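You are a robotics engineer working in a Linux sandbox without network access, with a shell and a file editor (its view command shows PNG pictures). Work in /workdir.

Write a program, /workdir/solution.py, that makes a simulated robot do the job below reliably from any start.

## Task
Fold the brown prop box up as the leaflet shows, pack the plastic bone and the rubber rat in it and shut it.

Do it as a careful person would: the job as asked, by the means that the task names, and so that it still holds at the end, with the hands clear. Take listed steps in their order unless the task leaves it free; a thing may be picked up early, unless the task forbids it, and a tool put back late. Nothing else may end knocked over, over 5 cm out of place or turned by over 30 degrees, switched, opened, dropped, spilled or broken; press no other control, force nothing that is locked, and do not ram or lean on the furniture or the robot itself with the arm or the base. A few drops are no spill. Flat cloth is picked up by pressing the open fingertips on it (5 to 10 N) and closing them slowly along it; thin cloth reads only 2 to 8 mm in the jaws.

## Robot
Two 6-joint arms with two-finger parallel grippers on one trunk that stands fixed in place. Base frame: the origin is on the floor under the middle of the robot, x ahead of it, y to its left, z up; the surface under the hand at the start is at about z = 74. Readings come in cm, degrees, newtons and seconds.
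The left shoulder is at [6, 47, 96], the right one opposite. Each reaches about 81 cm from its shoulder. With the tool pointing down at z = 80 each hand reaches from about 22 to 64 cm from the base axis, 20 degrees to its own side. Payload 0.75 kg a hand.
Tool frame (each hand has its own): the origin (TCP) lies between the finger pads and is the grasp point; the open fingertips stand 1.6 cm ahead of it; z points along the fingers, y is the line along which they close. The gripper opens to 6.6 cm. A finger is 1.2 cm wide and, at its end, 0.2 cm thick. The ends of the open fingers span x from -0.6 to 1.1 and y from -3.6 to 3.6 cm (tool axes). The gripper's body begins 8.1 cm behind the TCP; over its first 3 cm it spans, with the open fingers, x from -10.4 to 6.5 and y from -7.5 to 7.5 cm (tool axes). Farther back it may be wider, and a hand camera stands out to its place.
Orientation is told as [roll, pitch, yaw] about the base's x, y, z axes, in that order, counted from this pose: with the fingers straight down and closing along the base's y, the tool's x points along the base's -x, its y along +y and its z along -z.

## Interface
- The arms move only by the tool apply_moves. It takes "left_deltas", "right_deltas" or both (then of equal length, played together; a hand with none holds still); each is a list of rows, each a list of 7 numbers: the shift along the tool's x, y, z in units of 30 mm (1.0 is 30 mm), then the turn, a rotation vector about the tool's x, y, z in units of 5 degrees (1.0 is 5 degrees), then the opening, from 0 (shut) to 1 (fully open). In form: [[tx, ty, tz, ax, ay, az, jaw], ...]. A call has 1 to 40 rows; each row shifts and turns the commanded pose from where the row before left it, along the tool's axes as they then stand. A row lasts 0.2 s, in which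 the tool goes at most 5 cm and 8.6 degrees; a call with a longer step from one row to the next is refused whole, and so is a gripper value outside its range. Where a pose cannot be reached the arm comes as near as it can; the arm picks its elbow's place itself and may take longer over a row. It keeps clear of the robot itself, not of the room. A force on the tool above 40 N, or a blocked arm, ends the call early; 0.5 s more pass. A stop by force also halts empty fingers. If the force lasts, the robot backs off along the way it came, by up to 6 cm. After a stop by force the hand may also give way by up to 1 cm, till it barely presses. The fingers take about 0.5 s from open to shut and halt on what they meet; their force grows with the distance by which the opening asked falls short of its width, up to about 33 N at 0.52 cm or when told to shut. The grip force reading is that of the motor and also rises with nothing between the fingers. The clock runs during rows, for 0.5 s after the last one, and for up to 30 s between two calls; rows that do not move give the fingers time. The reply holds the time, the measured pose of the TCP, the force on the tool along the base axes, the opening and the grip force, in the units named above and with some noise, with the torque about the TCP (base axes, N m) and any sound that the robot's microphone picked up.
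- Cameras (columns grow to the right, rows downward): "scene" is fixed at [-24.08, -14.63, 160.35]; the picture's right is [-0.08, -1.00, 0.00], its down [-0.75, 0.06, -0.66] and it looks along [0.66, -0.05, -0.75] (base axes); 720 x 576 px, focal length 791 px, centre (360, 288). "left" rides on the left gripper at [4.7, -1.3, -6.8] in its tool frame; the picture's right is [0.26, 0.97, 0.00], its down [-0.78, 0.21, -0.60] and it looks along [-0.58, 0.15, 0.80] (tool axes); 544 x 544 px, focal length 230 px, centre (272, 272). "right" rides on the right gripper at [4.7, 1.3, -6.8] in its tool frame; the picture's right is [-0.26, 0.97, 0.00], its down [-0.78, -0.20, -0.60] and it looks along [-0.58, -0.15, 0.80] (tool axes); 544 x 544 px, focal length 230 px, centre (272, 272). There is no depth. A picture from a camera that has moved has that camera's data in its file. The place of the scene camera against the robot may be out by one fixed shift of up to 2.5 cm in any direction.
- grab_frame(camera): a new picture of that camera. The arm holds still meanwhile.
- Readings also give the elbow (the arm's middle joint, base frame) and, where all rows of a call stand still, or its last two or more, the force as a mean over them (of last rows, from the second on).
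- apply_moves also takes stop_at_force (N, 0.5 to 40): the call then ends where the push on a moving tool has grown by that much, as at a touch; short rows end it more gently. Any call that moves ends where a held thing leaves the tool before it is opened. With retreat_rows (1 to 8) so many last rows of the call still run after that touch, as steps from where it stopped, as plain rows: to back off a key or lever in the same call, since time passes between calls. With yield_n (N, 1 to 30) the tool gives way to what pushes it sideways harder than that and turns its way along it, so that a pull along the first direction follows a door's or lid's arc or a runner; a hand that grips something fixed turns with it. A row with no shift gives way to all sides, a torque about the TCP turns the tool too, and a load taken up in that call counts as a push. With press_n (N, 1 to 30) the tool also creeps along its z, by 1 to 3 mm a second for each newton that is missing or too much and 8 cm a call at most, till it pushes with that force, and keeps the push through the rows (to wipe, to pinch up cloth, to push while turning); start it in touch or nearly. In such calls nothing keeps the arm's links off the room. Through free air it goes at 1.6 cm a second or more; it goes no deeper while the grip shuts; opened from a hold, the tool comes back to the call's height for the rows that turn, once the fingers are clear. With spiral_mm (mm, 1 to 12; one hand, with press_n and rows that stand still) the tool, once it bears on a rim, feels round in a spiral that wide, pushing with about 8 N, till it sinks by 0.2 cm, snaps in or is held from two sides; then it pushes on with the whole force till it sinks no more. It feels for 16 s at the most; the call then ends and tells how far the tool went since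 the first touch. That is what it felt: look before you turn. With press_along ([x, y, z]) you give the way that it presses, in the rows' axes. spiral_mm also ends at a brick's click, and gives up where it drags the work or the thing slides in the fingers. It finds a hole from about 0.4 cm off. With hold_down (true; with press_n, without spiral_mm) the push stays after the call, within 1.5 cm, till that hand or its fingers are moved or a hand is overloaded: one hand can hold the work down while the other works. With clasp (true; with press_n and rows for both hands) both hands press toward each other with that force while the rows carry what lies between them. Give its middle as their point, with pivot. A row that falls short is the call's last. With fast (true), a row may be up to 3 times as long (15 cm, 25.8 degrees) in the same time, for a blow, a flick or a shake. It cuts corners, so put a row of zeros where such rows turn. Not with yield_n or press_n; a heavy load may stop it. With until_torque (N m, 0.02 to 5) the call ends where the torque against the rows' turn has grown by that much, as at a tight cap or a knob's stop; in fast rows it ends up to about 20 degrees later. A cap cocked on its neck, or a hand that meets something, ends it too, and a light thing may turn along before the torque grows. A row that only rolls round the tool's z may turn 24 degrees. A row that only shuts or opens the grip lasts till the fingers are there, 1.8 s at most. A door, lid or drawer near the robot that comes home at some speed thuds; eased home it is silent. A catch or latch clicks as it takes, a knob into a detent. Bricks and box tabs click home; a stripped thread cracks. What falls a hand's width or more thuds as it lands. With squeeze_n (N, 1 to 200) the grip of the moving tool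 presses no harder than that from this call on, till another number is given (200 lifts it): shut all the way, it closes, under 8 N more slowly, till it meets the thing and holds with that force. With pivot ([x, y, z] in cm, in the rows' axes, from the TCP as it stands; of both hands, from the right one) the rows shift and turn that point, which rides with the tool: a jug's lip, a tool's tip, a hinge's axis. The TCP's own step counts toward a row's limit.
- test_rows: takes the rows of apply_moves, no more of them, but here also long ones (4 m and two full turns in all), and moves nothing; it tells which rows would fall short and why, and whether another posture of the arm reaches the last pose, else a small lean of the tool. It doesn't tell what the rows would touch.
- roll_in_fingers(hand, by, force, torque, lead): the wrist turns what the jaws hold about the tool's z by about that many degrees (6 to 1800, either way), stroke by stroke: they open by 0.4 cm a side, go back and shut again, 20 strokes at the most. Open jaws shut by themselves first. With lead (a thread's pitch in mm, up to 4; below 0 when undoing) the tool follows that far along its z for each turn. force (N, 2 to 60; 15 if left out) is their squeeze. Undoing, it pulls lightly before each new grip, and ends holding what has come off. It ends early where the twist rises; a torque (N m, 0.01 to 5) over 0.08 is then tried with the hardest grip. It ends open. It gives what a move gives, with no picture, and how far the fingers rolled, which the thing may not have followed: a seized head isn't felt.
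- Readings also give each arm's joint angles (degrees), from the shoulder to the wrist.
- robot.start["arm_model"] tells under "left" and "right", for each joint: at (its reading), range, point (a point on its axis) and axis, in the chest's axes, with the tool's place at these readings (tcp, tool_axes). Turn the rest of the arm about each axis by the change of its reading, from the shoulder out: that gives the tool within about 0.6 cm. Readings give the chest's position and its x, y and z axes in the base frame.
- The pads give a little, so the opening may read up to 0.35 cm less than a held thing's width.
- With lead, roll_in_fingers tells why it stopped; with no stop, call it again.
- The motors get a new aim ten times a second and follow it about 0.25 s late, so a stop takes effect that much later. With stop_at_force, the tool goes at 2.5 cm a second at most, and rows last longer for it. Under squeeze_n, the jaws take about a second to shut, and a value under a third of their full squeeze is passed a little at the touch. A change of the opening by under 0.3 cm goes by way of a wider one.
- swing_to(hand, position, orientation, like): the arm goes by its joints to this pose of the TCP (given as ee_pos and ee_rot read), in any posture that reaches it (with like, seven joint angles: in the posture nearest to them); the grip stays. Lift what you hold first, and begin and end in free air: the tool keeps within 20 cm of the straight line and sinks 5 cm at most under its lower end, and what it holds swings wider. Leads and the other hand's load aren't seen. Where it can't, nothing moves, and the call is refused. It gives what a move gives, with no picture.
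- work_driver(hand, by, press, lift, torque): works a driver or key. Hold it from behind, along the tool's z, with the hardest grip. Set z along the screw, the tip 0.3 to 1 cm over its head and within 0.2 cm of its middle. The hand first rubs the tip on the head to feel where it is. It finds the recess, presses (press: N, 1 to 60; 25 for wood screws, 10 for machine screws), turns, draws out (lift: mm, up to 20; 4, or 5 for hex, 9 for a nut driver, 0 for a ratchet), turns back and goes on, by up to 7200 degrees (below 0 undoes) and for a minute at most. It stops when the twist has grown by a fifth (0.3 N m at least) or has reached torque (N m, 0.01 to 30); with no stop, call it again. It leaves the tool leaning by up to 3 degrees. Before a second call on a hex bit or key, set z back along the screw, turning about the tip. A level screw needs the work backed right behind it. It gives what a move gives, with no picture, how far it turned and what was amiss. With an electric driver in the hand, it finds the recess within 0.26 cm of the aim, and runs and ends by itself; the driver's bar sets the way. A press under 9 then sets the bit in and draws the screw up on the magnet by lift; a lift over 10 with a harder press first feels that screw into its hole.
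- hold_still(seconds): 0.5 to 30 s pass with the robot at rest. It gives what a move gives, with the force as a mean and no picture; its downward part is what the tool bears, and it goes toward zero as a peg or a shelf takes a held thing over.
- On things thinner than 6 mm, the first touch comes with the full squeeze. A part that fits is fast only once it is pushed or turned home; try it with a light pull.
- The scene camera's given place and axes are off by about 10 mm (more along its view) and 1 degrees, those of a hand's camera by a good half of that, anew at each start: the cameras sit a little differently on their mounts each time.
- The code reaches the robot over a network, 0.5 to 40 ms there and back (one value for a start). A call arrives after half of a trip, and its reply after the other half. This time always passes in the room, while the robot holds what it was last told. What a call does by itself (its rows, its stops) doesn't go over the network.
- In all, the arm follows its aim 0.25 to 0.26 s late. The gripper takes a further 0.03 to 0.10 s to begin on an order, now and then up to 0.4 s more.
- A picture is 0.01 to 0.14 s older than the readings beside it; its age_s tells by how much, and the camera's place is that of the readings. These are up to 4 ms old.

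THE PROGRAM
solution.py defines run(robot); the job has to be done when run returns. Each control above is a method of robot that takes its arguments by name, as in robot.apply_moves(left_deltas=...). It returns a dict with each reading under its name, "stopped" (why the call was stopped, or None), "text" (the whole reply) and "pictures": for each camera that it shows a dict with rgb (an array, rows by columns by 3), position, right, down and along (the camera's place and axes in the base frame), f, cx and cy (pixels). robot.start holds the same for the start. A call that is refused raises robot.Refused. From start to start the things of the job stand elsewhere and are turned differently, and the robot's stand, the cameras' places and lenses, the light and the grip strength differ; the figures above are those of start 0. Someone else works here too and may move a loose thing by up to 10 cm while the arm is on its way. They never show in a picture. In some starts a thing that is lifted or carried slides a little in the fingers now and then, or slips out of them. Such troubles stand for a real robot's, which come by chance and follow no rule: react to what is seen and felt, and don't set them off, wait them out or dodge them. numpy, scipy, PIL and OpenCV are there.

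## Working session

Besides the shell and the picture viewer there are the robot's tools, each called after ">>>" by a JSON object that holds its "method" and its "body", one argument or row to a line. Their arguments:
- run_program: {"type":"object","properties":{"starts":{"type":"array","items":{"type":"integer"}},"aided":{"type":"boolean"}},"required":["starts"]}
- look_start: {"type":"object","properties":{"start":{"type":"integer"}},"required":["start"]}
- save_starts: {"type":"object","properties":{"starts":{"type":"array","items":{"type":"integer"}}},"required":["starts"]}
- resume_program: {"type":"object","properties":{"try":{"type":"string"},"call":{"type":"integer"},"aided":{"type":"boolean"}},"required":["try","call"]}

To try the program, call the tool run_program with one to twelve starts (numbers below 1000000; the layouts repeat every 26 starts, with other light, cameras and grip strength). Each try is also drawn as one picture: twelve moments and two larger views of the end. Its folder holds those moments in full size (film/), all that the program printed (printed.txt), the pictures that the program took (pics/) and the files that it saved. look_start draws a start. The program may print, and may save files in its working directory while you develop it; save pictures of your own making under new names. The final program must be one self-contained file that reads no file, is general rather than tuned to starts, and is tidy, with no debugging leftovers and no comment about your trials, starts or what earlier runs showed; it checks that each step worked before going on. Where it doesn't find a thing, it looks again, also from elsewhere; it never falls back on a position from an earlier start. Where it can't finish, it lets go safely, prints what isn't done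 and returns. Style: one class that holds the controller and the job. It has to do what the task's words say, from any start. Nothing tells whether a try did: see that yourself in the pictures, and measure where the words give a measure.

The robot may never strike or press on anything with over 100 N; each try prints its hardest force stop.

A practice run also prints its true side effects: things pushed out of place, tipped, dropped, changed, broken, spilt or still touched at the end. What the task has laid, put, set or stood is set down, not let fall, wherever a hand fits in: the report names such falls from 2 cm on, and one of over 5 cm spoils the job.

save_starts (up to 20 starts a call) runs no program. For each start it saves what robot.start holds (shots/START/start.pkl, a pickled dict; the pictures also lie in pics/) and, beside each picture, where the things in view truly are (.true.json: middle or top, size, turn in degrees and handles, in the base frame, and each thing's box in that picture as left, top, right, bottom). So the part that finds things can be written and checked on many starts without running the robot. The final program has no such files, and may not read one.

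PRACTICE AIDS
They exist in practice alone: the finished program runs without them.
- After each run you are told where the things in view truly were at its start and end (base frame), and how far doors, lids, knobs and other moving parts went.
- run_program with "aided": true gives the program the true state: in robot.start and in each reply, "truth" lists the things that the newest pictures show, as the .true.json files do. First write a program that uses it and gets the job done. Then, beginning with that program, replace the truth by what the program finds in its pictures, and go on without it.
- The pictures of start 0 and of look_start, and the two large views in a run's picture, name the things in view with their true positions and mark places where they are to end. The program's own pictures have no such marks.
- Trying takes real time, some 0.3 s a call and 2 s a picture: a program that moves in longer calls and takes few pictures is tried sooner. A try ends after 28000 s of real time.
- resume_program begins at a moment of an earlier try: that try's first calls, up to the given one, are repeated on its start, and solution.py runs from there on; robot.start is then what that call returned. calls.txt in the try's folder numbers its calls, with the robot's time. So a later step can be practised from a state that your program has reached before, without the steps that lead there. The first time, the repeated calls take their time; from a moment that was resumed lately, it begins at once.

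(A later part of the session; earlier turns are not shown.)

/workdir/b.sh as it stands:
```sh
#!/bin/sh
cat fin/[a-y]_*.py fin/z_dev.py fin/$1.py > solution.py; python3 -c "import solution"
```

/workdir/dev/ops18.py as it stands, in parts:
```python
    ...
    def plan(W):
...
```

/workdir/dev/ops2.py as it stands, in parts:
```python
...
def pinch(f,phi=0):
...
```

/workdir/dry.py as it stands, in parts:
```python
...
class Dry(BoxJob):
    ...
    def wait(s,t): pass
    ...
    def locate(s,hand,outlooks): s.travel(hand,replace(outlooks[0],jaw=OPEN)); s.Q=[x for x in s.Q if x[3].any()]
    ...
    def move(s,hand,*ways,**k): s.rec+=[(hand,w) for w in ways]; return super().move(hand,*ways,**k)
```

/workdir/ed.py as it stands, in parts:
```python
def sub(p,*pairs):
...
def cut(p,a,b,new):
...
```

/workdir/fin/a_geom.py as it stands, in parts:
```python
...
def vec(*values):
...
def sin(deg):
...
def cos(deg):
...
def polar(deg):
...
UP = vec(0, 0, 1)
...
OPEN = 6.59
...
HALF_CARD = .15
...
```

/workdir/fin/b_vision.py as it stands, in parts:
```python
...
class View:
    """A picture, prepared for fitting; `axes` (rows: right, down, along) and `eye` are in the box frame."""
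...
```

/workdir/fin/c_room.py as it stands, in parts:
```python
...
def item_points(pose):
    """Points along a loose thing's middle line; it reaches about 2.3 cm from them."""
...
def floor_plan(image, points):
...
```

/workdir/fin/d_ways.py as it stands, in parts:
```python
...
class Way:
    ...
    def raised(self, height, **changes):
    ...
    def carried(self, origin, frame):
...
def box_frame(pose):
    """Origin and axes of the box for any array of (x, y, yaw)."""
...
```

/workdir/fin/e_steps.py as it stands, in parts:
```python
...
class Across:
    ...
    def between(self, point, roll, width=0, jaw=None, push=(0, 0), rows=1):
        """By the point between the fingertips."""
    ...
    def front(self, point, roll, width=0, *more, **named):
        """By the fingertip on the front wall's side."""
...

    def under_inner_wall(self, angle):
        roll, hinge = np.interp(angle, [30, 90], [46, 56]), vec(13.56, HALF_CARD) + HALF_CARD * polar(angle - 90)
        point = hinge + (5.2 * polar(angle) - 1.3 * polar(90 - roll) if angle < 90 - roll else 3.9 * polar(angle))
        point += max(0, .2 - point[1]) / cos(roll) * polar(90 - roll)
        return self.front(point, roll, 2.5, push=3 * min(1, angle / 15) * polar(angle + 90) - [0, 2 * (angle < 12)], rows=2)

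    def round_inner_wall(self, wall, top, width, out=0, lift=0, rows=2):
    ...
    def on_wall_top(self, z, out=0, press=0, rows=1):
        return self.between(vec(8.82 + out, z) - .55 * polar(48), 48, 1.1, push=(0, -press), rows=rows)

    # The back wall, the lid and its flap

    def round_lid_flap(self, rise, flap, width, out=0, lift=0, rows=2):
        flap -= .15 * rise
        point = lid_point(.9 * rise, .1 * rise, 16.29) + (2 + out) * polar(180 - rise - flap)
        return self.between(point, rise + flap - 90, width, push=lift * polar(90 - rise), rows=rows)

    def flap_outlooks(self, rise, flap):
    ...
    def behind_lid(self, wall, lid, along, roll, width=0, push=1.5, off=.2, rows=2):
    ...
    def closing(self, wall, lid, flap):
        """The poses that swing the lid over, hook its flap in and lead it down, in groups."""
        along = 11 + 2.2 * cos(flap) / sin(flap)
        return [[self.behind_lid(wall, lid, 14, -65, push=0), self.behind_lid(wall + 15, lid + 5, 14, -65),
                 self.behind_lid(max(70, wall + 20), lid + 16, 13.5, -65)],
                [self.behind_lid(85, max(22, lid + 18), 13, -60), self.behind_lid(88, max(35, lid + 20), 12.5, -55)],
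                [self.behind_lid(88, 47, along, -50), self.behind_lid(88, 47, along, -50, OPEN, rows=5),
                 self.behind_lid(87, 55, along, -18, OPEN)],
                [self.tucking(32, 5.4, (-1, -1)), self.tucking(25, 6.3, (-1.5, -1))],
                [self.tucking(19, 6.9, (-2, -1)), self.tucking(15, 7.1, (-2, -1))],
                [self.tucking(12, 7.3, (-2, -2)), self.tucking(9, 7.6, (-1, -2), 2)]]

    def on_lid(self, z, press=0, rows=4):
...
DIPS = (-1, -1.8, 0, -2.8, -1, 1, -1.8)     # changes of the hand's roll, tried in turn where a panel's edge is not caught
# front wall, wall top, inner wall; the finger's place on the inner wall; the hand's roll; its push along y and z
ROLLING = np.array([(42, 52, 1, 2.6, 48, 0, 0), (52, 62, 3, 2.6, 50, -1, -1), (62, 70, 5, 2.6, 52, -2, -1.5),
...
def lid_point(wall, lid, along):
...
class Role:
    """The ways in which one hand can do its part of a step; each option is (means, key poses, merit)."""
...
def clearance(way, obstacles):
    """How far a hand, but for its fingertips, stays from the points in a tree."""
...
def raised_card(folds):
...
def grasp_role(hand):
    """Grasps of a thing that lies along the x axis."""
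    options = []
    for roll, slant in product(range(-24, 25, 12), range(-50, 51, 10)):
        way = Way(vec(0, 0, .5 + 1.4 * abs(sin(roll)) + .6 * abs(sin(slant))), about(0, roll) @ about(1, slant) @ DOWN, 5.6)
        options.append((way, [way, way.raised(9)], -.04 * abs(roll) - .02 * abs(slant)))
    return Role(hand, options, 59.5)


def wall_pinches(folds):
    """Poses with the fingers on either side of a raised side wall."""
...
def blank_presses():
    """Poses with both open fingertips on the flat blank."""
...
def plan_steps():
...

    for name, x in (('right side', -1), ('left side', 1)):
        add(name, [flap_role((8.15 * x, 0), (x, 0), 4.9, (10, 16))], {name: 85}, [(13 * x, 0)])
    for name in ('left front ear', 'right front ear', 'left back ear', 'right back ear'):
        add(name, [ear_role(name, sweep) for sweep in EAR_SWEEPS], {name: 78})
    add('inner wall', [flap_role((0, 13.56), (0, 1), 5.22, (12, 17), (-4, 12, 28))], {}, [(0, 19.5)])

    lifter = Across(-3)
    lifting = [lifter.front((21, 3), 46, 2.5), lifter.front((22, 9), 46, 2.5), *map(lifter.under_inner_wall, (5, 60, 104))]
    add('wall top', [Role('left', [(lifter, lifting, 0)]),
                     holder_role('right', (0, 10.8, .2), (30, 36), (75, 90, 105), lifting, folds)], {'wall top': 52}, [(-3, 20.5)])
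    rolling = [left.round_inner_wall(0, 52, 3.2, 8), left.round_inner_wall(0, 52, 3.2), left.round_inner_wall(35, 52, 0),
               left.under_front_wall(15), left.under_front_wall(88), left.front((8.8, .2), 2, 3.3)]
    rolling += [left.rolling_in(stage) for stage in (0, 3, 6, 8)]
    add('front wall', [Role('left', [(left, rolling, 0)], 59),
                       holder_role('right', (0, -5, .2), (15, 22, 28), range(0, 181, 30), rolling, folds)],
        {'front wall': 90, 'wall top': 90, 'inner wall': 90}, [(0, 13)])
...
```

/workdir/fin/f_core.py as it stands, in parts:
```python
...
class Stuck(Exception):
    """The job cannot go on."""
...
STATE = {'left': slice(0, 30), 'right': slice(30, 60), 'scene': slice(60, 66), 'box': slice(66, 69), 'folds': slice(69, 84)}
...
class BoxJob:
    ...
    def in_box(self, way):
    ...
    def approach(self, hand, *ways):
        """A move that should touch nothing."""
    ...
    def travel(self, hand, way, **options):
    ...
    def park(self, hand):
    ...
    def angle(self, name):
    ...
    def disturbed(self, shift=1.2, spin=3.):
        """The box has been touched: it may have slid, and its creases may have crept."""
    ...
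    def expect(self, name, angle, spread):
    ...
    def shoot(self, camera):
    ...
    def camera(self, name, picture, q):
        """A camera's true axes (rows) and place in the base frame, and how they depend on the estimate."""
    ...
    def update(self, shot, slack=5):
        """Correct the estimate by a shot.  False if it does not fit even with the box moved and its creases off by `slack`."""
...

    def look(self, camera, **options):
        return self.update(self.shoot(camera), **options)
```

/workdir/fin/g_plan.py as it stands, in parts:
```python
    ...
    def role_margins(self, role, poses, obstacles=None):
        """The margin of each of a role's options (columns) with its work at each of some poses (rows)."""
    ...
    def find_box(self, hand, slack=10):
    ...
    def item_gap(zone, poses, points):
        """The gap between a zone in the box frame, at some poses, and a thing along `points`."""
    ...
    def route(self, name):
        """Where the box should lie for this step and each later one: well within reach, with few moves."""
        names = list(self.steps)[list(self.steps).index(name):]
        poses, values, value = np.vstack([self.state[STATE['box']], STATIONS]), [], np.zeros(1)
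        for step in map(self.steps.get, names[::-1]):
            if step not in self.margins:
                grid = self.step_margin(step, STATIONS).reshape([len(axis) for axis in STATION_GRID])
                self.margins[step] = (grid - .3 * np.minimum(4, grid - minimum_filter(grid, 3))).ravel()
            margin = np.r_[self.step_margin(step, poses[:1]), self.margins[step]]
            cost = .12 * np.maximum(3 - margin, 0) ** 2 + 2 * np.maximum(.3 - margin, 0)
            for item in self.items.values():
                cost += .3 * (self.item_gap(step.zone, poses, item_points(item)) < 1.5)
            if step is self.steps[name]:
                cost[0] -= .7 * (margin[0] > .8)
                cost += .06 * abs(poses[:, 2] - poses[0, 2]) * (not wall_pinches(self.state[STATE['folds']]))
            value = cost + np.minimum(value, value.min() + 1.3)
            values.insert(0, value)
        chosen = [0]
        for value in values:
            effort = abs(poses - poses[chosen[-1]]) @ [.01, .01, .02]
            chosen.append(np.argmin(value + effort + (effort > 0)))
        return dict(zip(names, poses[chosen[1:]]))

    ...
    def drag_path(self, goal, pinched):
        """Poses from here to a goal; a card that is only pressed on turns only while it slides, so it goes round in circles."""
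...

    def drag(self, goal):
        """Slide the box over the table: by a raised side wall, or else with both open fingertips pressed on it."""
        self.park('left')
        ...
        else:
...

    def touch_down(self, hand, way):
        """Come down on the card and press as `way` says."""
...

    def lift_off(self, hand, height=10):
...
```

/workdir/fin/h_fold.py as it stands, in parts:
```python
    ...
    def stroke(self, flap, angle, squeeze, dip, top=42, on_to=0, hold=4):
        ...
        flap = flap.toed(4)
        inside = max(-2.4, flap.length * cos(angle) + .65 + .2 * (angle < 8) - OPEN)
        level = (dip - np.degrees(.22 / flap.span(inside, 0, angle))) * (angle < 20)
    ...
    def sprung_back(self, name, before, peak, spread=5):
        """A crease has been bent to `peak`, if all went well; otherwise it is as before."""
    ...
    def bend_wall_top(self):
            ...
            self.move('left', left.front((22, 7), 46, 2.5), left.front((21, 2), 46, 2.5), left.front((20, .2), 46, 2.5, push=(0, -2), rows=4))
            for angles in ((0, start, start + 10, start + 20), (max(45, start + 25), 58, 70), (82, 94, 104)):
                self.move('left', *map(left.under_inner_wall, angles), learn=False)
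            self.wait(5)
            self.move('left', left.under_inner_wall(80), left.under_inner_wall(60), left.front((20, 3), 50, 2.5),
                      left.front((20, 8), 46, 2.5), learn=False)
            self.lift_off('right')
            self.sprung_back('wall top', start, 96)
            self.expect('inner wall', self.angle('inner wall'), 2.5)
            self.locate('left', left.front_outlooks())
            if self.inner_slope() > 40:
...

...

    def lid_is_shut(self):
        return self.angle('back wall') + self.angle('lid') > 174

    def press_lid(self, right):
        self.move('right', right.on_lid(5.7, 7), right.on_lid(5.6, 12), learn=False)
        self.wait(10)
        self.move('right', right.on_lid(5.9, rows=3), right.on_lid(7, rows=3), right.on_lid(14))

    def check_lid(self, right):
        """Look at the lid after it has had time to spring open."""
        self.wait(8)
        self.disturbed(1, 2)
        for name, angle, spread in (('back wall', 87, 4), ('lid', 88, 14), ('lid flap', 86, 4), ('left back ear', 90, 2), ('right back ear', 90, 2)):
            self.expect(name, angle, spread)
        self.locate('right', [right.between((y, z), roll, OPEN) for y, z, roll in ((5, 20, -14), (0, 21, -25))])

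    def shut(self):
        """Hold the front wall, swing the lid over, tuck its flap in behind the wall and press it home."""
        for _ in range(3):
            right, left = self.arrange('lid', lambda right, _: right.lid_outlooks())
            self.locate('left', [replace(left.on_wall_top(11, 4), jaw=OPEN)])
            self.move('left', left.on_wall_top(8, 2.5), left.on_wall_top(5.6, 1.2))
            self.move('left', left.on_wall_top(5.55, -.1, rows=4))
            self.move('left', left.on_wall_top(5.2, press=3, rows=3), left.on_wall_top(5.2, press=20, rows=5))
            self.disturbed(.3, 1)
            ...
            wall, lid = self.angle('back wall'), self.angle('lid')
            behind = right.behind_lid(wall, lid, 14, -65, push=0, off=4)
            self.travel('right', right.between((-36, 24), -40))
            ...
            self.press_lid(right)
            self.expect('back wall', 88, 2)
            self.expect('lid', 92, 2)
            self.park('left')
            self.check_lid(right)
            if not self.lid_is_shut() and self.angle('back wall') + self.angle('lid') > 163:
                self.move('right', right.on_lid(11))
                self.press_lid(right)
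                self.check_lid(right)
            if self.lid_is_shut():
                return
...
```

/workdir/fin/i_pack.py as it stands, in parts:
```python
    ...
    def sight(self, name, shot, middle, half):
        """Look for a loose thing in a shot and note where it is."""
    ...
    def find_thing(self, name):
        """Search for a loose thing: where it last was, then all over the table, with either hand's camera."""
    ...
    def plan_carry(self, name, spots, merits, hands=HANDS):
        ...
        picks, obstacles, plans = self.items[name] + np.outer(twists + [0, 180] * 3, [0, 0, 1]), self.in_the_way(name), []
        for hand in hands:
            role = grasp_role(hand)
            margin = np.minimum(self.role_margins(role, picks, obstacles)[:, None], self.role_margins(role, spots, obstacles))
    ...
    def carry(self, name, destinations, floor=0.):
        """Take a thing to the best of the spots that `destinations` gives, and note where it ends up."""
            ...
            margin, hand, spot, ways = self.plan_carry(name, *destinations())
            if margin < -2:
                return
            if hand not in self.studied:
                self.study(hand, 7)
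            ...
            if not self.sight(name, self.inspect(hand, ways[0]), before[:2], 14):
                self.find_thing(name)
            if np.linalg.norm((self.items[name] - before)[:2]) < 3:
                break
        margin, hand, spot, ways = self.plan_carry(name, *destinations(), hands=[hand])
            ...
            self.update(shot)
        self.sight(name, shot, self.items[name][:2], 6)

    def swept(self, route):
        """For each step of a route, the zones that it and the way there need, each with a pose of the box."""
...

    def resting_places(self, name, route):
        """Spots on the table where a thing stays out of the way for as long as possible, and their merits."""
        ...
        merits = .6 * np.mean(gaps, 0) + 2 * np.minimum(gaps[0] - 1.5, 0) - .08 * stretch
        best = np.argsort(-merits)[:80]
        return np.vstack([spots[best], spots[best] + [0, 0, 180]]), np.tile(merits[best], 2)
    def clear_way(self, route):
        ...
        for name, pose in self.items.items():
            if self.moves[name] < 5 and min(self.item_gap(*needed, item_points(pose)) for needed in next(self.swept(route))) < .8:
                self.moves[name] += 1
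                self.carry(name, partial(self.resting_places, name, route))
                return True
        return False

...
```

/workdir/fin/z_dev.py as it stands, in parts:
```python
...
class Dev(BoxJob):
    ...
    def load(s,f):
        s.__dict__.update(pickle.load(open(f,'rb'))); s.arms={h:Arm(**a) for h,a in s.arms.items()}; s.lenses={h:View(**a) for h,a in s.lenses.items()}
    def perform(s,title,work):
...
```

```bash
cd /workdir && awk '/== 14 /,/== 15 /' runs/070_start7/log.txt | grep -E '^#[0-9]+ +(l \(|!)' | cut -c1-150 | sed -n '1,8p;24,40p'; for k in 1 12 16 17 20; do echo == $k;  awk '/== 14 /,/== 15 /' runs/070_start$k/log.txt | grep -E '^#[0-9]+ +(l \(|!)' | cut -c1-150 | sed -n '3,4p;7p'; done; python3 lg.py 070_start24 31 391 | sed 's/|sight[^|]*//g; s/ (\S*,\S*,-[01].[0-9])//g'
```

```text
#568     l (18.4,19.1,4.6) e(0.1,-0.1,0.1) r(-0.1,0.0,-0.3) j6.6 w6.6 F(5,-4,6) 
#569     l (19.5,18.8,1.4) e(-0.1,0.2,0.0) r(-0.1,0.4,0.3) j6.6 w6.6 F(-17,13,6) 
#570     l (19.6,18.4,1.4) e(0.0,-0.3,0.3) r(-0.4,-0.2,-0.1) j0.0 w2.8 F(-11,10,7) 
#571   ! stopped in row 5 (left): the held thing left the tool (19.8,18.4,6.8)
#572     l (19.8,18.2,9.5) e(0.2,-0.4,0.9) r(-0.9,-0.7,-0.3) j0.0 w0.0 F(-1,0,-9) 
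#573     l (19.7,18.5,10.5) e(0.1,-0.2,0.5) r(-0.1,-0.2,0.1) j4.6 w4.6 F(-2,1,-10) 
#579     l (18.6,18.8,4.6) e(0.2,-0.2,0.1) r(-0.3,-0.2,-0.3) j6.6 w6.6 F(5,-4,6) 
#580     l (19.7,18.2,1.5) e(0.1,-0.1,0.1) r(0.0,-0.2,0.2) j6.6 w6.6 F(-17,14,6) 
#606     l (20.0,18.4,9.9) e(-0.2,0.1,-0.1) r(-0.1,0.0,-0.3) j4.3 w4.3 F(4,-4,-8) 
#612     l (19.9,18.6,4.6) e(0.3,-0.3,0.1) r(-0.4,-0.2,-0.2) j6.6 w6.6 F(6,-4,5) 
#613     l (20.7,18.2,1.5) e(0.0,-0.1,0.0) r(0.0,-0.1,-0.2) j6.6 w6.6 F(-18,16,6) 
#614     l (20.8,18.2,1.0) e(0.0,-0.1,-0.1) r(0.0,-0.1,-0.2) j0.0 w3.1 F(-9,9,6) 
#615     l (20.8,18.2,8.4) e(0.0,-0.1,-0.2) r(0.2,0.2,0.1) j0.0 w3.1 F(-3,3,-10) 
#616     l (2.3,-1.2,8.5) e(-0.3,0.1,-0.1) r(0.3,0.0,-0.1) j0.0 w3.1 F(-15,27,1) 
#618     l (2.5,-1.4,1.5) e(-0.1,-0.1,0.0) r(-0.1,0.0,-0.2) j0.0 w3.1 F(-13,24,7) 
#619     l (2.6,-1.0,11.6) e(0.0,0.3,0.1) r(0.1,-0.5,0.1) j6.6 w6.6 F(-2,4,-9) 
== 1
#575     l (31.7,20.6,1.1) e(-0.1,-0.1,0.0) r(-0.1,0.1,-0.2) j0.0 w3.2 F(-9,7,5) 
#576     l (31.6,20.9,8.7) e(-0.1,0.2,0.2) r(0.0,0.1,0.5) j0.0 w3.0 F(-1,1,-9) 
#579     l (-3.0,33.1,11.1) e(-0.1,0.3,0.0) r(0.1,0.0,-0.3) j6.6 w6.6 F(0,1,-11) 
== 12
#556     l (-9.9,28.4,0.8) e(0.1,-0.1,-0.1) r(0.1,-0.2,-0.1) j0.0 w3.1 F(-3,3,4) 
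#557     l (-9.9,28.6,8.2) e(0.1,0.0,-0.2) r(0.0,-0.1,0.0) j0.0 w3.1 F(-1,1,-10) 
#561     l (-2.6,-1.3,11.5) e(0.0,0.0,0.3) r(0.0,-0.2,0.0) j6.6 w6.6 F(-1,0,-7) 
== 16
#608     l (34.7,29.2,0.7) e(0.0,0.0,-0.1) r(0.1,0.4,-0.1) j0.0 w3.3 F(-15,7,5) 
#609     l (34.8,29.2,8.6) e(0.0,0.0,0.3) r(-0.2,-0.1,0.3) j0.0 w3.3 F(7,-5,-9) 
#613     l (3.3,-1.2,11.3) e(0.1,0.1,0.1) r(0.3,-0.5,0.2) j6.6 w6.6 F(0,0,-9) 
== 17
#684     l (7.8,21.5,0.8) e(0.1,-0.1,0.1) r(-0.3,0.1,0.4) j0.0 w3.2 F(2,-4,-2) 
#685     l (7.8,21.5,8.4) e(0.1,-0.1,0.2) r(-0.2,0.1,-0.1) j0.0 w3.2 F(-2,3,-10) 
#689     l (-2.6,-1.2,11.3) e(0.0,0.1,0.2) r(-0.1,-0.2,-0.1) j6.6 w6.6 F(-2,4,-9) 
== 20
#602     l (19.5,27.5,1.2) e(0.0,0.0,0.1) r(0.2,0.1,0.0) j0.0 w3.3 F(-12,9,9) 
#603     l (19.5,27.6,8.6) e(0.0,0.1,0.0) r(0.1,0.1,0.2) j0.0 w3.3 F(5,-6,-7) 
#607     l (2.8,-1.1,11.3) e(0.2,0.2,-0.1) r(0.6,-0.1,0.2) j6.6 w6.6 F(0,0,-9) 
#31 2rs: |carry rubber rat 2.0 right (58,-20,60) |carry rubber rat 2.3 right (58,-20,60) |carry plastic bone 4.4 left (40,10,180) |carry plastic bone 4.4 left (40,10,180) |carry plastic bone 4.4 left (40,10,180) |drag (33,-13,-37)>(42,-14,-30) |drag (41,-14,-38)>(42,-14,-30) |x 0/0 |carry rubber rat 1.9 right (30,0,30) |carry rubber rat 1.8 right (30,2,390) |! r:F40(-10.0,-0.3,0.2) |x 1/0 |x 3/3 |carry rubber rat 3.6 left (30,2,60) |carry rubber rat 3.6 left (30,2,60) |drag (46,-16,-34)>(42,-14,-30) |! r:F40(-9.4,-0.3,0.2) |x |! r:F40(-10.3,-0.2,0.2) |! r:F40(-8.1,-0.2,1.7) |x |drag (46,-16,-31)>(42,-14,-30) |x 13/14 |drag (44,-15,-29)>(42,-14,-30) |S 28/28 |drag (44,-15,-28)>(42,-14,-30) |S 71/71 |drag (43,-15,-28)>(42,-14,-30) |O 84/84
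#253 3ls: |! r:left (7.9,-0.1,1.4) |x 12~3/12 |carry rubber rat 1.1 right (58,-20,60) |carry rubber rat 1.1 right (58,-20,60) |carry plastic bone 2.0 left (44,10,150) |carry plastic bone 2.0 left (44,10,150) |carry plastic bone 2.0 left (44,10,150) |carry plastic bone 2.0 left (44,10,150) |carry plastic bone 2.0 left (44,10,150) |carry plastic bone 2.0 left (44,10,150) |carry plastic bone 2.0 left (44,10,150) |carry plastic bone 2.0 left (44,10,150) |S 26~3/28 |drag (40,-13,-33)>(32,-10,0) |x 33/32 |S 71/71 |O 80/81 |O 81/83
#391 4lfe: |drag (29,-11,-1)>(32,-10,0)
```

```bash
cd /workdir && for k in 7 12 16 17 20; do grep look runs/070_start$k/log.txt | tail -2 | cut -c1-250; done; cat fin/b_vision.py
```

```text
#661   look r ok 103:0.97 (38,-10,2)e(0.0,-0.1,-0.3) 
#689   look r ok 114:0.89 (38,-10,2)e(0.0,0.0,-0.3) bw=86~1/88 l=89~1/94 lf=86~4/86
#589   look r ok 137:0.96 (38,-10,0)e(0.0,0.0,0.3) lfe=84~1/90
#617   look r ok 123:0.79 135:0.81 (38,-10,1)e(-0.2,0.0,0.3) ls=89~0/90 rs=89~0/90 lfe=84~1/90 rfe=85~1/90 lbe=90~2/90 rbe=90~2/90 fw=91~0/89 wt=91~4/92 iw=86~3/88 bw=87~1/89 l=88~1/94 llw=97~2/98 rlw=99~1/99 lf=86~4/86
#641   look r ok 128:0.90 (37,-8,6)e(0.0,-0.2,-0.4) 
#669   look r ok 103:0.79 123:0.94 (37,-8,6)e(0.3,-0.6,0.1) ls=94~1/90 rs=90~1/90 lfe=90~3/90 rfe=90~2/90 lbe=87~3/89 rbe=90~5/89 fw=83~1/89 wt=92~5/94 iw=87~5/85 bw=94~1/87 l=84~2/92 llw=97~5/95 rlw=99~5/99 lf=86~6/87
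#717   look r ok 131:0.96 (36,-8,6)e(0.3,-0.2,0.1) lfe=83~1/90 rfe=83~1/90
#745   look r ok 132:0.91 (36,-8,6)e(0.3,-0.1,0.0) lfe=83~1/90 rfe=83~1/90 bw=88~1/88 l=89~1/94 lf=86~4/86
#739   look r ok 118:0.89 (36,-8,5)e(-0.1,0.0,-0.8) lfe=78~1/90 rfe=82~2/90 rbe=81~1/88 wt=85~19/94 iw=93~17/85 l=67~1/61 lf=77~2/84
#767   look r ok 74:0.46 136:0.80 (36,-3,12)e(0.7,0.3,0.0) ls=93~1/89 rs=86~1/89 lfe=83~2/90 rfe=85~2/90 lbe=92~4/104 rbe=91~3/89 fw=93~1/89 wt=85~19/92 iw=93~17/87 bw=96~2/22 l=82~1/67 llw=103~5/104 rlw=103~5/104 lf=86~6/84


# ---------------------------------------------------------------- seeing the box

CARD_TINT = .11     # how much redder (log red/green) the card is than the table top


def log_colours(rgb):
    image = cv2.log(cv2.GaussianBlur(rgb.astype(np.float32), (0, 0), .8) + 4)
    return image[..., 0] - image[..., 1], image[..., 0] - image[..., 2], image.mean(2)


def table_colour(rgb, where):
    """Tint, warmth and brightness of the table top, from pixels that show both table and card."""
    tint, warmth, light = (x[where] for x in log_colours(rgb))
    usable = (light > np.percentile(light, 85) - .5) & (warmth - tint > .1)
    bins = np.arange(-.1, .4, .005)
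    counts = np.convolve(np.histogram(tint[usable], bins)[0], np.hanning(7), 'same')
    gap = round(CARD_TINT / .005)
    table = usable & (abs(tint - bins[np.argmax(counts[:-gap] * counts[gap:])]) < .025)
    return vec(*(np.median(x[table]) for x in (tint, warmth, light))) if table.sum() > 500 else None


@dataclass
class View:
    """A picture, prepared for fitting; `axes` (rows: right, down, along) and `eye` are in the box frame."""
    f: float
    centre: np.ndarray
    tint: np.ndarray
    warmth: np.ndarray
    light: np.ndarray
    hidden: np.ndarray
    card: np.ndarray
    slopes: np.ndarray
    flutes: np.ndarray
    axes: np.ndarray = None
    eye: np.ndarray = None

    def project(self, points):
        local = (points - self.eye) @ self.axes.T
        return local[..., :2] / np.maximum(local[..., 2:], .3) * self.f + self.centre, local

    def rays(self, pixels):
        flat = (pixels - self.centre) / self.f
        return unit(np.concatenate([flat, np.ones(flat.shape[:-1] + (1,))], -1) @ self.axes)

    def moved(self, change):
        return replace(self, eye=self.eye + change[:3], axes=self.axes @ turn(change[3:6]).T)


def prepare(picture, table):
    tint, warmth, light = (x - np.float32(t) for x, t in zip(log_colours(picture['rgb']), table))
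    grey = cv2.blur(tint, (3, 3)) < .07 - .1 * (light + .7)
    dark = ((light < -.65) & grey | (light < -1.9)).astype(np.uint8)
    thin, thick = (cv2.morphologyEx(dark, cv2.MORPH_OPEN, np.ones((n, n))) for n in (5, 13))
    hidden = cv2.dilate(thin & cv2.dilate(thick, np.ones((41, 41))), np.ones((9, 9))).astype(np.float32)
    card = np.clip((tint + .05 * np.clip(light, -.3, .6)) / (CARD_TINT - .01), 0, 1)
    slopes = cv2.merge([cv2.Sobel(x, -1, *d, scale=1 / 8) for x in (card, light) for d in ((1, 0), (0, 1))])
    flutes = cv2.GaussianBlur(cv2.morphologyEx(light, cv2.MORPH_BLACKHAT, np.ones((7, 7))), (0, 0), 1.5)
    return View(picture['f'], vec(picture['cx'] - .5, picture['cy'] - .5), tint, warmth, light, hidden,
                (2 * card - 1) * (1 - hidden), slopes, flutes)


def sample(image, pixels, outside=0):
    flat = np.clip(pixels, -99, 9999).reshape(len(pixels), -1, 2).astype(np.float32)
    values = cv2.remap(image, flat, None, cv2.INTER_LINEAR, borderValue=outside)
    return values.reshape(pixels.shape[:-1] + image.shape[2:])


def first_hit(eye, rays, axes, origins):
    """Distance to the first panel along each ray (inf for none), and that panel."""
    start = np.einsum('kij,ki->kj', axes, eye - origins)
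    local = rays @ axes
    distance = -start[:, 2:] / np.where(abs(local[..., 2]) < 1e-6, 1e-6, local[..., 2])
    at = start[:, None, :2] + distance[..., None] * local[..., :2]
    inside = (at @ BOUNDS[..., :2].transpose(0, 2, 1) + BOUNDS[:, None, :, 2]).max(2) < 0
    distance = np.where(inside & (distance > 0), distance, np.inf)
    return distance.min(0), distance.argmin(0)


@dataclass
class Edges:
    """The box's edges that should show in a view."""
    point: np.ndarray
    pixel: np.ndarray
    normal: np.ndarray      # outward, in the picture
    panel: np.ndarray
    free: np.ndarray        # whether no card lies behind
    cut: np.ndarray         # whether it is the middle of a cut face, where the card's dark flutes show


def visible_edges(view, folds):
    axes, origins = panel_frames(folds)
    frame = axes[EDGE_PANEL]
    point = np.einsum('nij,nj->ni', frame, EDGE_POINT) + origins[EDGE_PANEL]
    pixel, local = view.project(point)
    keep = (local[:, 2] > 1.5) & (sample(view.hidden, pixel, 1) < .1)
    if not keep.any():
        return None
    point, frame, panel, crease = point[keep], frame[keep], EDGE_PANEL[keep], EDGE_CREASE[keep]
    out, face = np.einsum('nij,nj->ni', frame, EDGE_NORMAL[keep]), frame[..., 2]
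    depth = np.linalg.norm(point - view.eye, axis=1)
    ray = (point - view.eye) / depth[:, None]
    across = unit(cross(cross(face, out), ray))
    across *= np.sign((across * out).sum(1, keepdims=True) + 1e-9)
    thick = HALF_CARD * np.where(crease[:, None], across, face * np.sign((face * across).sum(1, keepdims=True)))
    beyond = unit(point + thick + across * np.maximum(.32, 3 * depth / view.f)[:, None] - view.eye)
    distance, behind = (x.reshape(2, -1) for x in first_hit(view.eye, np.vstack([ray, beyond]), axes, origins))
    free = np.isinf(distance[1])
    flush = (abs((axes[behind[1], :, 2] * face).sum(1)) > .94) & (abs(distance[1] - depth) < 1.2)
    seen = (distance.min(0) > depth - .5) & (free | ~flush & (~crease | (distance[1] > depth + 1)))
    cut = seen & ~crease & (point[:, 2] > .6) & ((out * ray).sum(1) < 0) & (2 * (thick * across).sum(1) * view.f / depth > 2)
    seen &= free | ~cut
    index = np.r_[np.flatnonzero(seen), np.flatnonzero(cut)]
    if len(index) < 3:
        return None
    point = np.vstack([(point + thick)[seen], point[cut]])
    pixel, cut = view.project(point)[0], np.arange(len(index)) >= seen.sum()
    along = unit(view.project(point + .05 * cross(face, out)[index])[0] - pixel)
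    normal = along[:, ::-1] * [1, -1]
    normal *= np.sign(((view.project(point + .05 * across[index])[0] - pixel) * normal).sum(1, keepdims=True))
    return Edges(point, pixel, normal, panel[index], free[index] & ~cut, cut)


def edge_strength(view, edges, offsets):
    """How clear an edge is (1: just visible) at each offset along the normals."""
    normal = edges.normal[:, None]
    at = edges.pixel[:, None] + offsets[:, None] * normal
    slopes, flutes = (sum(sample(x, at + k * normal[..., ::-1] * [1, -1]) for k in (-2.5, 0, 2.5)) / 3 for x in (view.slopes, view.flutes))
    card, light = ((slopes[..., k:k + 2] * normal).sum(-1) for k in (0, 2))
    strength = np.select([edges.free[:, None], edges.cut[:, None]], [-card / .07, flutes / .06], abs(light) / .022)
    return strength * (sample(view.hidden, at, 1) < .1)


def edge_motion(view, folds, edges, blur):
    """How far each edge moves in the picture as the camera moves and the creases turn, and how well it can be placed."""
    point, local = edges.point, view.project(edges.point)[1]
    pull = np.c_[edges.normal, -(edges.normal * local[:, :2]).sum(1) / local[:, 2]] * view.f / local[:, 2:] @ view.axes
    axes, origins = panel_frames(folds)
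    hinge = np.einsum('kij,kj->ki', axes[..., :2], [panel[2] for panel in PANELS.values()])
    pivot = np.einsum('kij,kj->ki', axes[..., :2], [panel[1] for panel in PANELS.values()]) + origins
    swing = (cross(point, pull) @ hinge.T - pull @ cross(hinge, pivot).T) * MOVED_BY[edges.panel]
    return (np.c_[-pull, np.radians(-cross(point - view.eye, pull)), np.radians(swing)],
            np.hypot(blur, .04 * view.f / local[:, 2]) * np.where(edges.free, 1, 1.3))


def shortcoming(view, folds, spreads, spot):
    """How poorly a view would show where a spot of the box is and how the doubtful creases stand."""
    edges = visible_edges(view, folds)
    if edges is None:
        return 99
    jacobian, noise = edge_motion(view, folds, edges, 1)
    weight = np.where(edges.free | edges.cut, .2, .01) / noise ** 2
    left = np.linalg.inv(jacobian.T @ (jacobian * weight[:, None]) + np.diag(np.r_[2, 2, .3, .5, .5, 4, spreads + .3] ** -2.))
    moves = np.c_[np.eye(3), np.radians(cross(np.eye(3), spot - view.eye).T)][:2]
    return (np.sqrt(np.trace(moves @ left[:6, :6] @ moves.T)) / .12 + np.sqrt(np.diag(left)[6:])[spreads > 4].sum() / 2
            + max(0, 90 - edges.free.sum()) / 25)


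def silhouette(view, folds, shrink):
    axes, origins = panel_frames(folds)
    mask = np.zeros([n // shrink for n in view.card.shape], np.uint8)
    for (_, _, _, outline), frame, origin in zip(PANELS.values(), axes, origins):
        corners = view.project(np.array(outline) @ frame[:, :2].T + origin)[1]
        if corners[:, 2].min() < 1:
            clipped = []
            for a, b in zip(corners, np.roll(corners, -1, 0)):
                clipped += [a] * int(a[2] >= 1)
                if (a[2] >= 1) != (b[2] >= 1):
                    clipped.append(a + (b - a) * (1 - a[2]) / (b[2] - a[2]))
            if not clipped:
                continue
            corners = np.array(clipped)
        pixels = (corners[:, :2] / corners[:, 2:] * view.f + view.centre + .5) / shrink - .5
        cv2.fillConvexPoly(mask, (pixels * 8).astype(np.int32), 1, shift=3)
    return mask


def likeness(view, folds, small_card):
    """How well a folded state explains the picture (a log-likelihood, roughly)."""
    score = .1 * (small_card * silhouette(view, folds, 4)).sum()
    edges = visible_edges(view, folds)
    if edges:
        score += (np.clip(edge_strength(view, edges, vec(-1.5, 0, 1.5)).max(1), .4, 2.2 + 2 * edges.cut) - 1.2).sum()
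    return score


def scan_crease(view, folds, index, mean, spread):
    """The most likely angle of one crease."""
    small_card = cv2.resize(view.card, None, fx=.25, fy=.25, interpolation=cv2.INTER_AREA)

    def score(angle):
        trial = folds.copy()
        trial[index] = angle
        return likeness(view, trial, small_card) - ((angle - mean) / spread) ** 2

    best = max(np.arange(max(-16 * ('ear' in NAMES[index]), mean - 3 * spread), min(135, mean + 3 * spread) + 4, 4), key=score)
    return max((best - 2, best, best + 2), key=score)


def table_grid(view, image, middle, half, step, height=0., outside=0):
    """An image seen from above; row and column run along x and y of the view's frame."""
    ticks = np.arange(-half, half + step / 2, step)
    points = np.stack(np.broadcast_arrays(middle[0] + ticks[:, None], middle[1] + ticks, height), -1)
    pixel, local = view.project(points)
    return sample(image, np.where(local[..., 2:] > 1, pixel, -99), outside)


def search_box(view, folds, shift, spin):
    """Coarse search on the table: the box's likely (x, y, yaw) in its assumed frame, within so much shift and spin."""
    step, half, middle = .5, 32, vec(0, -7)
    reach = int(np.ceil(shift / step)) * step
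    seen = table_grid(view, cv2.blur(view.card, (3, 3)), middle, half + reach, step)
    ticks = np.arange(-half, half + step / 2, step)
    axes, origins = panel_frames(folds)
    near = np.arange(-reach, reach + step / 2, step)
    found = []
    for yaw in np.linspace(-spin, spin, 2 * int(spin / 3) + 1):
        shape = np.zeros((len(ticks), len(ticks)), np.uint8)
        for (_, _, _, outline), frame, origin in zip(PANELS.values(), axes, origins):
            corners = (np.array(outline) @ frame[:, :2].T + origin) @ about(2, yaw).T - view.eye
            ground = view.eye[:2] - corners[:, :2] * view.eye[2] / np.minimum(corners[:, 2:], -.25 * view.eye[2])
            cv2.fillConvexPoly(shape, ((ground - middle + half)[:, ::-1] * 8 / step).astype(np.int32), 1, shift=3)
        template = 2. * shape - cv2.dilate(shape, np.ones((13, 13)))
        score = cv2.matchTemplate(seen, template.astype(np.float32), cv2.TM_CCORR)
        score -= 20 * ((near[:, None] ** 2 + near ** 2) / shift ** 2 + (yaw / spin) ** 2)
        i, j = np.unravel_index(score.argmax(), score.shape)
        found.append((score[i, j], near[i], near[j], yaw))
    return vec(*max(found)[1:])


def fit_edges(view, folds, prior, start, blurs=(9, 6, 4, 2.8, 2, 1.4, 1.1, 1)):
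    """Refine the camera's pose against the box and the fold angles, from `start`, as changes to `view` and `folds`.

    Gives the changes, their covariance, the number of outline points matched and their share of all.
    """
    stiffness, change, covariance, hits = np.linalg.inv(prior), start.copy(), prior, np.zeros(0, bool)
    for blur in blurs:
        now, angles = view.moved(change), folds + change[6:]
        edges = visible_edges(now, angles)
        if edges is None:
            return change, prior, 0, 0
        offsets = np.linspace(-1, 1, 41) * max(5, 3 * blur)
        strength = edge_strength(now, edges, offsets)
        peak = (strength[:, 1:-1] > np.maximum(1, strength[:, :-2])) & (strength[:, 1:-1] >= strength[:, 2:])
        merit = peak * np.minimum(strength[:, 1:-1], 3) * np.exp(-(offsets[1:-1] / blur) ** 2 / 8)
        rows, j = np.arange(len(merit)), merit.argmax(1) + 1
        before, at, after = strength[rows, j - 1], strength[rows, j], strength[rows, j + 1]
        miss = offsets[j] + (offsets[1] - offsets[0]) * (before - after) / np.minimum(2 * (before - 2 * at + after), -1e-6)
        found = merit.max(1) > 0
        jacobian, noise = edge_motion(now, angles, edges, blur)
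        weight = found * np.where(edges.free | edges.cut, .3, .08 * (blur < 3)) / noise ** 2 / (1 + (miss / noise) ** 2 / 2) ** 2
        covariance = np.linalg.inv(jacobian.T @ (jacobian * weight[:, None]) + stiffness)
        change = change + covariance @ (jacobian.T @ (weight * np.where(found, miss, 0)) - stiffness @ change)
        hits = (found & (abs(miss) < 2 * noise))[edges.free]
    return change, covariance, hits.sum(), hits.sum() / max(len(hits), 1)


def fit_box(view, folds, prior):
    """Search for the box, scan the doubtful creases and refine; gives what fit_edges gives."""
    spread, start = np.sqrt(np.diag(prior)), np.zeros(len(prior))
    shift = np.hypot(spread[:2].max(), np.radians(spread[3:5].max()) * view.eye[2])
    if shift > .4:
        x, y, yaw = search_box(view, folds, min(3 * shift, 40), min(3 * spread[5] + 3, 75))
        start[:3], start[5] = about(2, -yaw) @ (view.eye - vec(x, y, 0)) - view.eye, -yaw
    doubtful = np.flatnonzero(spread[6:] > 4)
    for _ in range(2 if len(doubtful) else 1):
        for i in doubtful:
            start[6 + i] = scan_crease(view.moved(start), folds + start[6:], i, folds[i], spread[6 + i]) - folds[i]
        result = fit_edges(view, folds, prior, start)
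        start = result[0].copy()
    return result
```

```bash
cd /workdir && cat > e.py <<'E'
from ed import *
sub('e_steps.py',('''    def under_inner_wall(self, angle):
        roll, hinge = np.interp(angle, [30, 90], [46, 56]), vec(13.56, HALF_CARD) + HALF_CARD * polar(angle - 90)
        point = hinge + (5.2 * polar(angle) - 1.3 * polar(90 - roll) if angle < 90 - roll else 3.9 * polar(angle))
        point += max(0, .2 - point[1]) / cos(roll) * polar(90 - roll)
        return self.front(point, roll, 2.5, push=3 * min(1, angle / 15) * polar(angle + 90) - [0, 2 * (angle < 12)], rows=2)
''','''    def under_inner_wall(self, angle, radius=3.9):
        roll, hinge = np.interp(angle, [45, 95], [46, 56]), vec(13.56, HALF_CARD) + HALF_CARD * polar(angle - 90)
        point = hinge + (5.2 * polar(angle) - (5.2 - radius) * polar(90 - roll) if angle < 90 - roll else radius * polar(angle))
        point += max(0, .2 - point[1]) / cos(roll) * polar(90 - roll)
        push = 12 / radius * min(1, angle / 15) * polar(angle + 90) - [0, 2 * (angle < 12)]
        return self.front(point, roll, np.interp(angle, [45, 80], [2.5, 3.5]), push=push, rows=2)
'''),
("*map(lifter.under_inner_wall, (5, 60, 104))]","lifter.under_inner_wall(5),\n               *(lifter.under_inner_wall(*place) for place in TOP_BENDING[::2])]"),
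("# front wall, wall top, inner wall;","# The inner wall's angle and the finger's distance from the crease: close in and sliding outward, it bends the top crease alone\nTOP_BENDING = ((46, 2), (60, 2.1), (75, 2.4), (90, 2.7), (105, 3), (118, 3.3))\n# front wall, wall top, inner wall;"),
('''        flap -= .15 * rise
        point = lid_point(.9 * rise, .1 * rise, 16.29) + (2 + out) * polar(180 - rise - flap)
        return self.between(point, rise + flap - 90, width, push=lift * polar(90 - rise), rows=rows)
''','''        """Round the flap; with `lift` the hand also pulls the lid taut, so that only the back wall's crease bends."""
        flap -= .15 * rise
        point = lid_point(.9 * rise, .1 * rise, 16.29) + (1.5 + out) * polar(180 - rise - flap)
        return self.between(point, rise + flap - 90, width, push=lift * (polar(90 - rise) + 5 * polar(180 - rise)), rows=rows)
'''),
('''        return [[self.behind_lid(wall, lid, 14, -65, push=0), self.behind_lid(wall + 15, lid + 5, 14, -65),
                 self.behind_lid(max(70, wall + 20), lid + 16, 13.5, -65)],
                [self.behind_lid(85, max(22, lid + 18), 13, -60), self.behind_lid(88, max(35, lid + 20), 12.5, -55)],
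''','''        rising = zip(np.linspace(wall, 87, 5), lid + vec(0, 2, 5, 8, 11), np.linspace(13, 14.4, 5))
        return [[self.behind_lid(*place, -65, push=1.5 * (i > 0)) for i, place in enumerate(rising)],
                [self.behind_lid(88, max(35, lid + 20), 13, -55)],
'''),
("vec(0, 0, .5 + 1.4 * abs(sin(roll))","vec(0, 0, .3 + 1.2 * abs(sin(roll))"),("-.04 * abs(roll) - .02 * abs(slant)","-.002 * roll ** 2 - .02 * abs(slant)"))
sub('h_fold.py',("flap.length * cos(angle) + .65 + .2 * (angle < 8) - OPEN","flap.length * cos(angle) + .85 + .25 * (angle > 12) - OPEN"),
('''            for angles in ((0, start, start + 10, start + 20), (max(45, start + 25), 58, 70), (82, 94, 104)):
                self.move('left', *map(left.under_inner_wall, angles), learn=False)
            self.wait(5)
            self.move('left', left.under_inner_wall(80), left.under_inner_wall(60), left.front((20, 3), 50, 2.5),
                      left.front((20, 8), 46, 2.5), learn=False)
            self.lift_off('right')
            self.sprung_back('wall top', start, 96)
            self.expect('inner wall', self.angle('inner wall'), 2.5)
''','''            self.move('left', *map(left.under_inner_wall, np.r_[0, np.linspace(min(start, 42), 42, 4)]), learn=False)
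            for places in (TOP_BENDING[:3], TOP_BENDING[3:]):
                self.move('left', *(left.under_inner_wall(*place) for place in places), learn=False)
            self.wait(5)
            self.move('left', left.under_inner_wall(90), left.under_inner_wall(60), left.front((20, 3), 50, 3.5),
                      left.front((20, 8), 46, 3.5), learn=False)
            self.lift_off('right')
            self.sprung_back('wall top', start, 96)
            self.expect('inner wall', 15, 4)
'''),
("behind = right.behind_lid(wall, lid, 14, -65, push=0, off=4)","behind = right.behind_lid(wall, lid, 13, -65, push=0, off=4)"))
cut('h_fold.py','    def lid_is_shut(','    def shut(','''    def lid_is_shut(self):
        return self.angle('back wall') + self.angle('lid') > 168

    def press_lid(self, right):
        self.move('right', right.on_lid(5.7, 7), right.on_lid(5.6, 12), learn=False)
        self.wait(10)
        self.move('right', right.on_lid(5.9, rows=3), right.on_lid(7, rows=3), right.on_lid(14), right.over_lid())

    def check_lid(self):
        """Look at the lid after it has had time to spring open, and keep the posture that explains the picture best."""
        self.wait(8)
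        self.disturbed(1, 2.5)
        shot, before, results = self.shoot('right'), (self.state, self.doubt), []
        for posture in LID_POSTURES:
            self.state, self.doubt = (x.copy() for x in before)
            for name, belief in zip(('back wall', 'lid', 'lid flap'), posture):
                self.expect(name, *belief)
            fits = self.update(shot, slack=0)
            results.append((self.agreement(shot) + 20 * fits, fits, self.state, self.doubt))
        _, fits, self.state, self.doubt = max(results, key=lambda result: result[0])
        if not fits:
            self.find_box('right')

''')
sub('h_fold.py',('''            self.check_lid(right)
            if not self.lid_is_shut() and self.angle('back wall') + self.angle('lid') > 163:
                self.move('right', right.on_lid(11))
                self.press_lid(right)
                self.check_lid(right)
''','''            self.check_lid()
            if 158 < self.angle('back wall') + self.angle('lid') < 173:
                self.travel('right', right.on_lid(13))
                self.press_lid(right)
                self.check_lid()
'''),("""            self.expect('back wall', 88, 2)
            self.expect('lid', 92, 2)
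""","""            for name in ('back wall', 'lid', 'left back ear', 'right back ear'):
                self.expect(name, 90, 2)
"""))
sub('e_steps.py',('''push=(0, -press), rows=rows)


# the panel''','''push=(0, -press), rows=rows)

    def over_lid(self):
        return self.between((5, 20), -14, OPEN)


# the panel'''),("# front wall, wall top, inner wall;","""# Back wall, lid and flap (angle, spread) with the lid shut, ajar, upright and fallen back
LID_POSTURES = (((88, 2), (92, 5), (86, 3)), ((80, 8), (70, 12), (70, 35)), ((45, 14), (55, 14), (60, 35)), ((25, 10), (20, 12), (60, 35)))
# front wall, wall top, inner wall;"""))
sub('b_vision.py',("    card: np.ndarray\n","    card: np.ndarray\n    small_card: np.ndarray\n"),
("""    return View(picture['f'], vec(picture['cx'] - .5, picture['cy'] - .5), tint, warmth, light, hidden,
                (2 * card - 1) * (1 - hidden), slopes, flutes)""","""    card = (2 * card - 1) * (1 - hidden)
    return View(picture['f'], vec(picture['cx'] - .5, picture['cy'] - .5), tint, warmth, light, hidden,
                card, cv2.resize(card, None, fx=.25, fy=.25, interpolation=cv2.INTER_AREA), slopes, flutes)"""),
("def likeness(view, folds, small_card):","def likeness(view, folds):"),("(small_card * silhouette","(view.small_card * silhouette"),
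("    small_card = cv2.resize(view.card, None, fx=.25, fy=.25, interpolation=cv2.INTER_AREA)\n\n",""),("likeness(view, trial, small_card)","likeness(view, trial)"))
sub('f_core.py',("    def look(self, camera","""    def agreement(self, shot):
        \"\"\"How well the estimate explains a shot.\"\"\"
        (axes, eye, _), (origin, frame) = self.camera(*shot), self.frame()
        view = self.view(shot)
        return likeness(replace(view, axes=axes @ frame, eye=frame.T @ (eye - origin)), self.state[STATE['folds']]) if view else 0

    def look(self, camera"""))
sub('z_dev.py',("s.lenses={h:View(**a) for h,a in s.lenses.items()}","s.lenses={h:View(**{'small_card':None,**a}) for h,a in s.lenses.items()}"))
cut('g_plan.py','    def drag(self','    def touch_down(','''    def plan_drag(self, goal, ways, pinched):
        """The best of some holds on the box for taking it to a goal: its worth, the hold, and whether it is a pinch."""
        obstacles = cKDTree(raised_card(self.state[STATE['folds']]))
        options = [(way, [way, way.raised(7)], -2 * (1 + way.R[2, 2])) for way in ways if clearance(way, obstacles) > .6]
        if not options:
            return -99, None, pinched
        role, path = Role('right', options), self.drag_path(goal, pinched)
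        origin, frame = box_frame(path)
        support = floor_plan(self.table, origin[:, None] + np.array([way.p for way in role.means]) @ np.swapaxes(frame, 1, 2))
        worth = np.minimum(self.role_margins(role, path), support - 4 + 99 * pinched).min(0).clip(None, 3) + role.merits
        return worth.max() + 2 * pinched, role.means[worth.argmax()], pinched

    def drag(self, goal):
        """Slide the box over the table: by a raised side wall, or else with both open fingertips pressed on it."""
        self.park('left')
        _, way, pinched = max(self.plan_drag(goal, wall_pinches(self.state[STATE['folds']]), True),
                              self.plan_drag(goal, blank_presses(), False), key=lambda plan: plan[0])
        if way is None:
            raise Stuck('there is no hold on the box to move it by')
        self.locate('right', [way.raised(7)])
        self.approach('right', way.raised(6))
        if pinched:
            self.approach('right', way)
            held = way.raised(.15, jaw=0)
            self.move('right', replace(held, rows=6), squeeze_n=12, learn=False)
        else:
            held = replace(way, push=-11 * UP)
            self.touch_down('right', held)
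        self.move('right', *(self.in_box(held.carried(*box_frame(pose))) for pose in self.drag_path(goal, pinched)), step=1.2, smooth=True)
        self.state[STATE['box']] = goal
        self.move('right', replace(way, rows=4), way.raised(1.3, rows=3), way.raised(7), learn=False)
        self.disturbed(*((.8, 2) if pinched else (1.5, 7)))
        self.locate('right', [way.raised(7)])

''')
sub('g_plan.py',("        return worth.max() + 2 * pinched,","        return worth.max() + 2.4 * pinched,"),
("                cost += .3 * (self.item_gap(step.zone, poses, item_points(item)) < 1.5)","                cost += (.3 + .4 * self.moves[thing]) * (self.item_gap(step.zone, poses, item_points(item)) < 1.5)"),
("for item in self.items.values():\n                cost","for thing, item in self.items.items():\n                cost"))
sub('i_pack.py',("def resting_places(self, name, route):","def resting_places(self, name, route, least=-9):"),
("best = np.argsort(-merits)[:80]","best = [i for i in np.argsort(-merits)[:80] if gaps[0][i] > least]"),
("""            if self.moves[name] < 5 and min(self.item_gap(*needed, item_points(pose)) for needed in next(self.swept(route))) < .8:
                self.moves[name] += 1
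                self.carry(name, partial(self.resting_places, name, route))
                return True
""","""            gap = min(self.item_gap(*needed, item_points(pose)) for needed in next(self.swept(route)))
            if self.moves[name] < 5 and gap < .5 and self.carry(name, partial(self.resting_places, name, route, gap + 1)):
                self.moves[name] += 1
                return True
"""),
("        for hand in hands:\n","        for hand in hands if len(spots) else ():\n"),
("""and note where it ends up.\"\"\"""","""and note where it ends up.  False if none can be reached.\"\"\""""),
("            if margin < -2:\n                return\n","            if margin < -2:\n                return False\n"),
("        if margin < -2:\n            return\n","        if margin < -2:\n            return False\n"),
("            self.find_thing(name)\n            return\n","            self.find_thing(name)\n            return True\n"),
("        self.sight(name, shot, self.items[name][:2], 6)\n","        self.sight(name, shot, self.items[name][:2], 6)\n        return True\n"))
E
python3 e.py && ./b.sh x2 && cat > t22.py <<'E'
from dry import *
import time
for run,n in [('070_start7',689),('070_start12',617),('070_start16',669),('070_start17',745),('070_start1',654),('070_start20',673),('070_start20',767)]:
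    d=pickle.load(open(f'runs/{run}/shot{n}.pkl','rb')); c,pic,q=d['shot']; pic['rgb']=cv2.imdecode(pic['rgb'],1)
    s=Dry((0,0,0)); s.state,s.doubt,s.colours=d['state'],d['doubt'],d['colours']; s.shoot=lambda cam:(c,pic,q); s.disturbed=lambda *a:0; s.find_box=lambda h:print('  no fit')
    ag=s.agreement; log=[]
    s.agreement=lambda sh:(log.append((round(ag(sh)),[round(s.angle(x)) for x in('back wall','lid','lid flap')])),log[-1][0])[1]
    t=time.time(); s.check_lid(); print(run,n,[round(d['T'][x]['now']) for x in('back wall','lid','lid flap')],[round(s.angle(x)) for x in('back wall','lid','lid flap')],log,round(time.time()-t))
E
python3 t22.py
```

```text
070_start7 689 [88, 94, 86] [86, 89, 86] [(496, [86, 89, 86]), (364, [86, 71, 84]), (446, [56, 64, 65]), (441, [25, 20, 60])] 2
070_start12 617 [89, 94, 86] [87, 88, 86] [(531, [87, 88, 86]), (436, [94, 77, 74]), (336, [45, 55, 60]), (357, [25, 20, 60])] 3
070_start16 669 [87, 92, 87] [87, 87, 69] [(477, [87, 88, 86]), (490, [87, 87, 69]), (347, [45, 55, 60]), (370, [25, 20, 60])] 3
070_start17 745 [88, 94, 86] [88, 89, 86] [(541, [88, 89, 86]), (467, [94, 81, 65]), (312, [45, 55, 60]), (282, [25, 20, 60])] 3
070_start1 654 [69, 58, -10] [68, 59, 130] [(158, [88, 92, 86]), (469, [68, 59, 130]), (467, [66, 60, 129]), (96, [25, 20, 60])] 2
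  no fit
070_start20 673 [45, 62, 82] [80, 70, 70] [(10, [88, 92, 86]), (85, [80, 70, 70]), (-155, [45, 55, 60]), (-147, [25, 20, 60])] 4
070_start20 767 [22, 67, 84] [21, 67, 82] [(47, [88, 92, 86]), (56, [80, 70, 70]), (447, [21, 67, 82]), (420, [31, 55, 97])] 5
```

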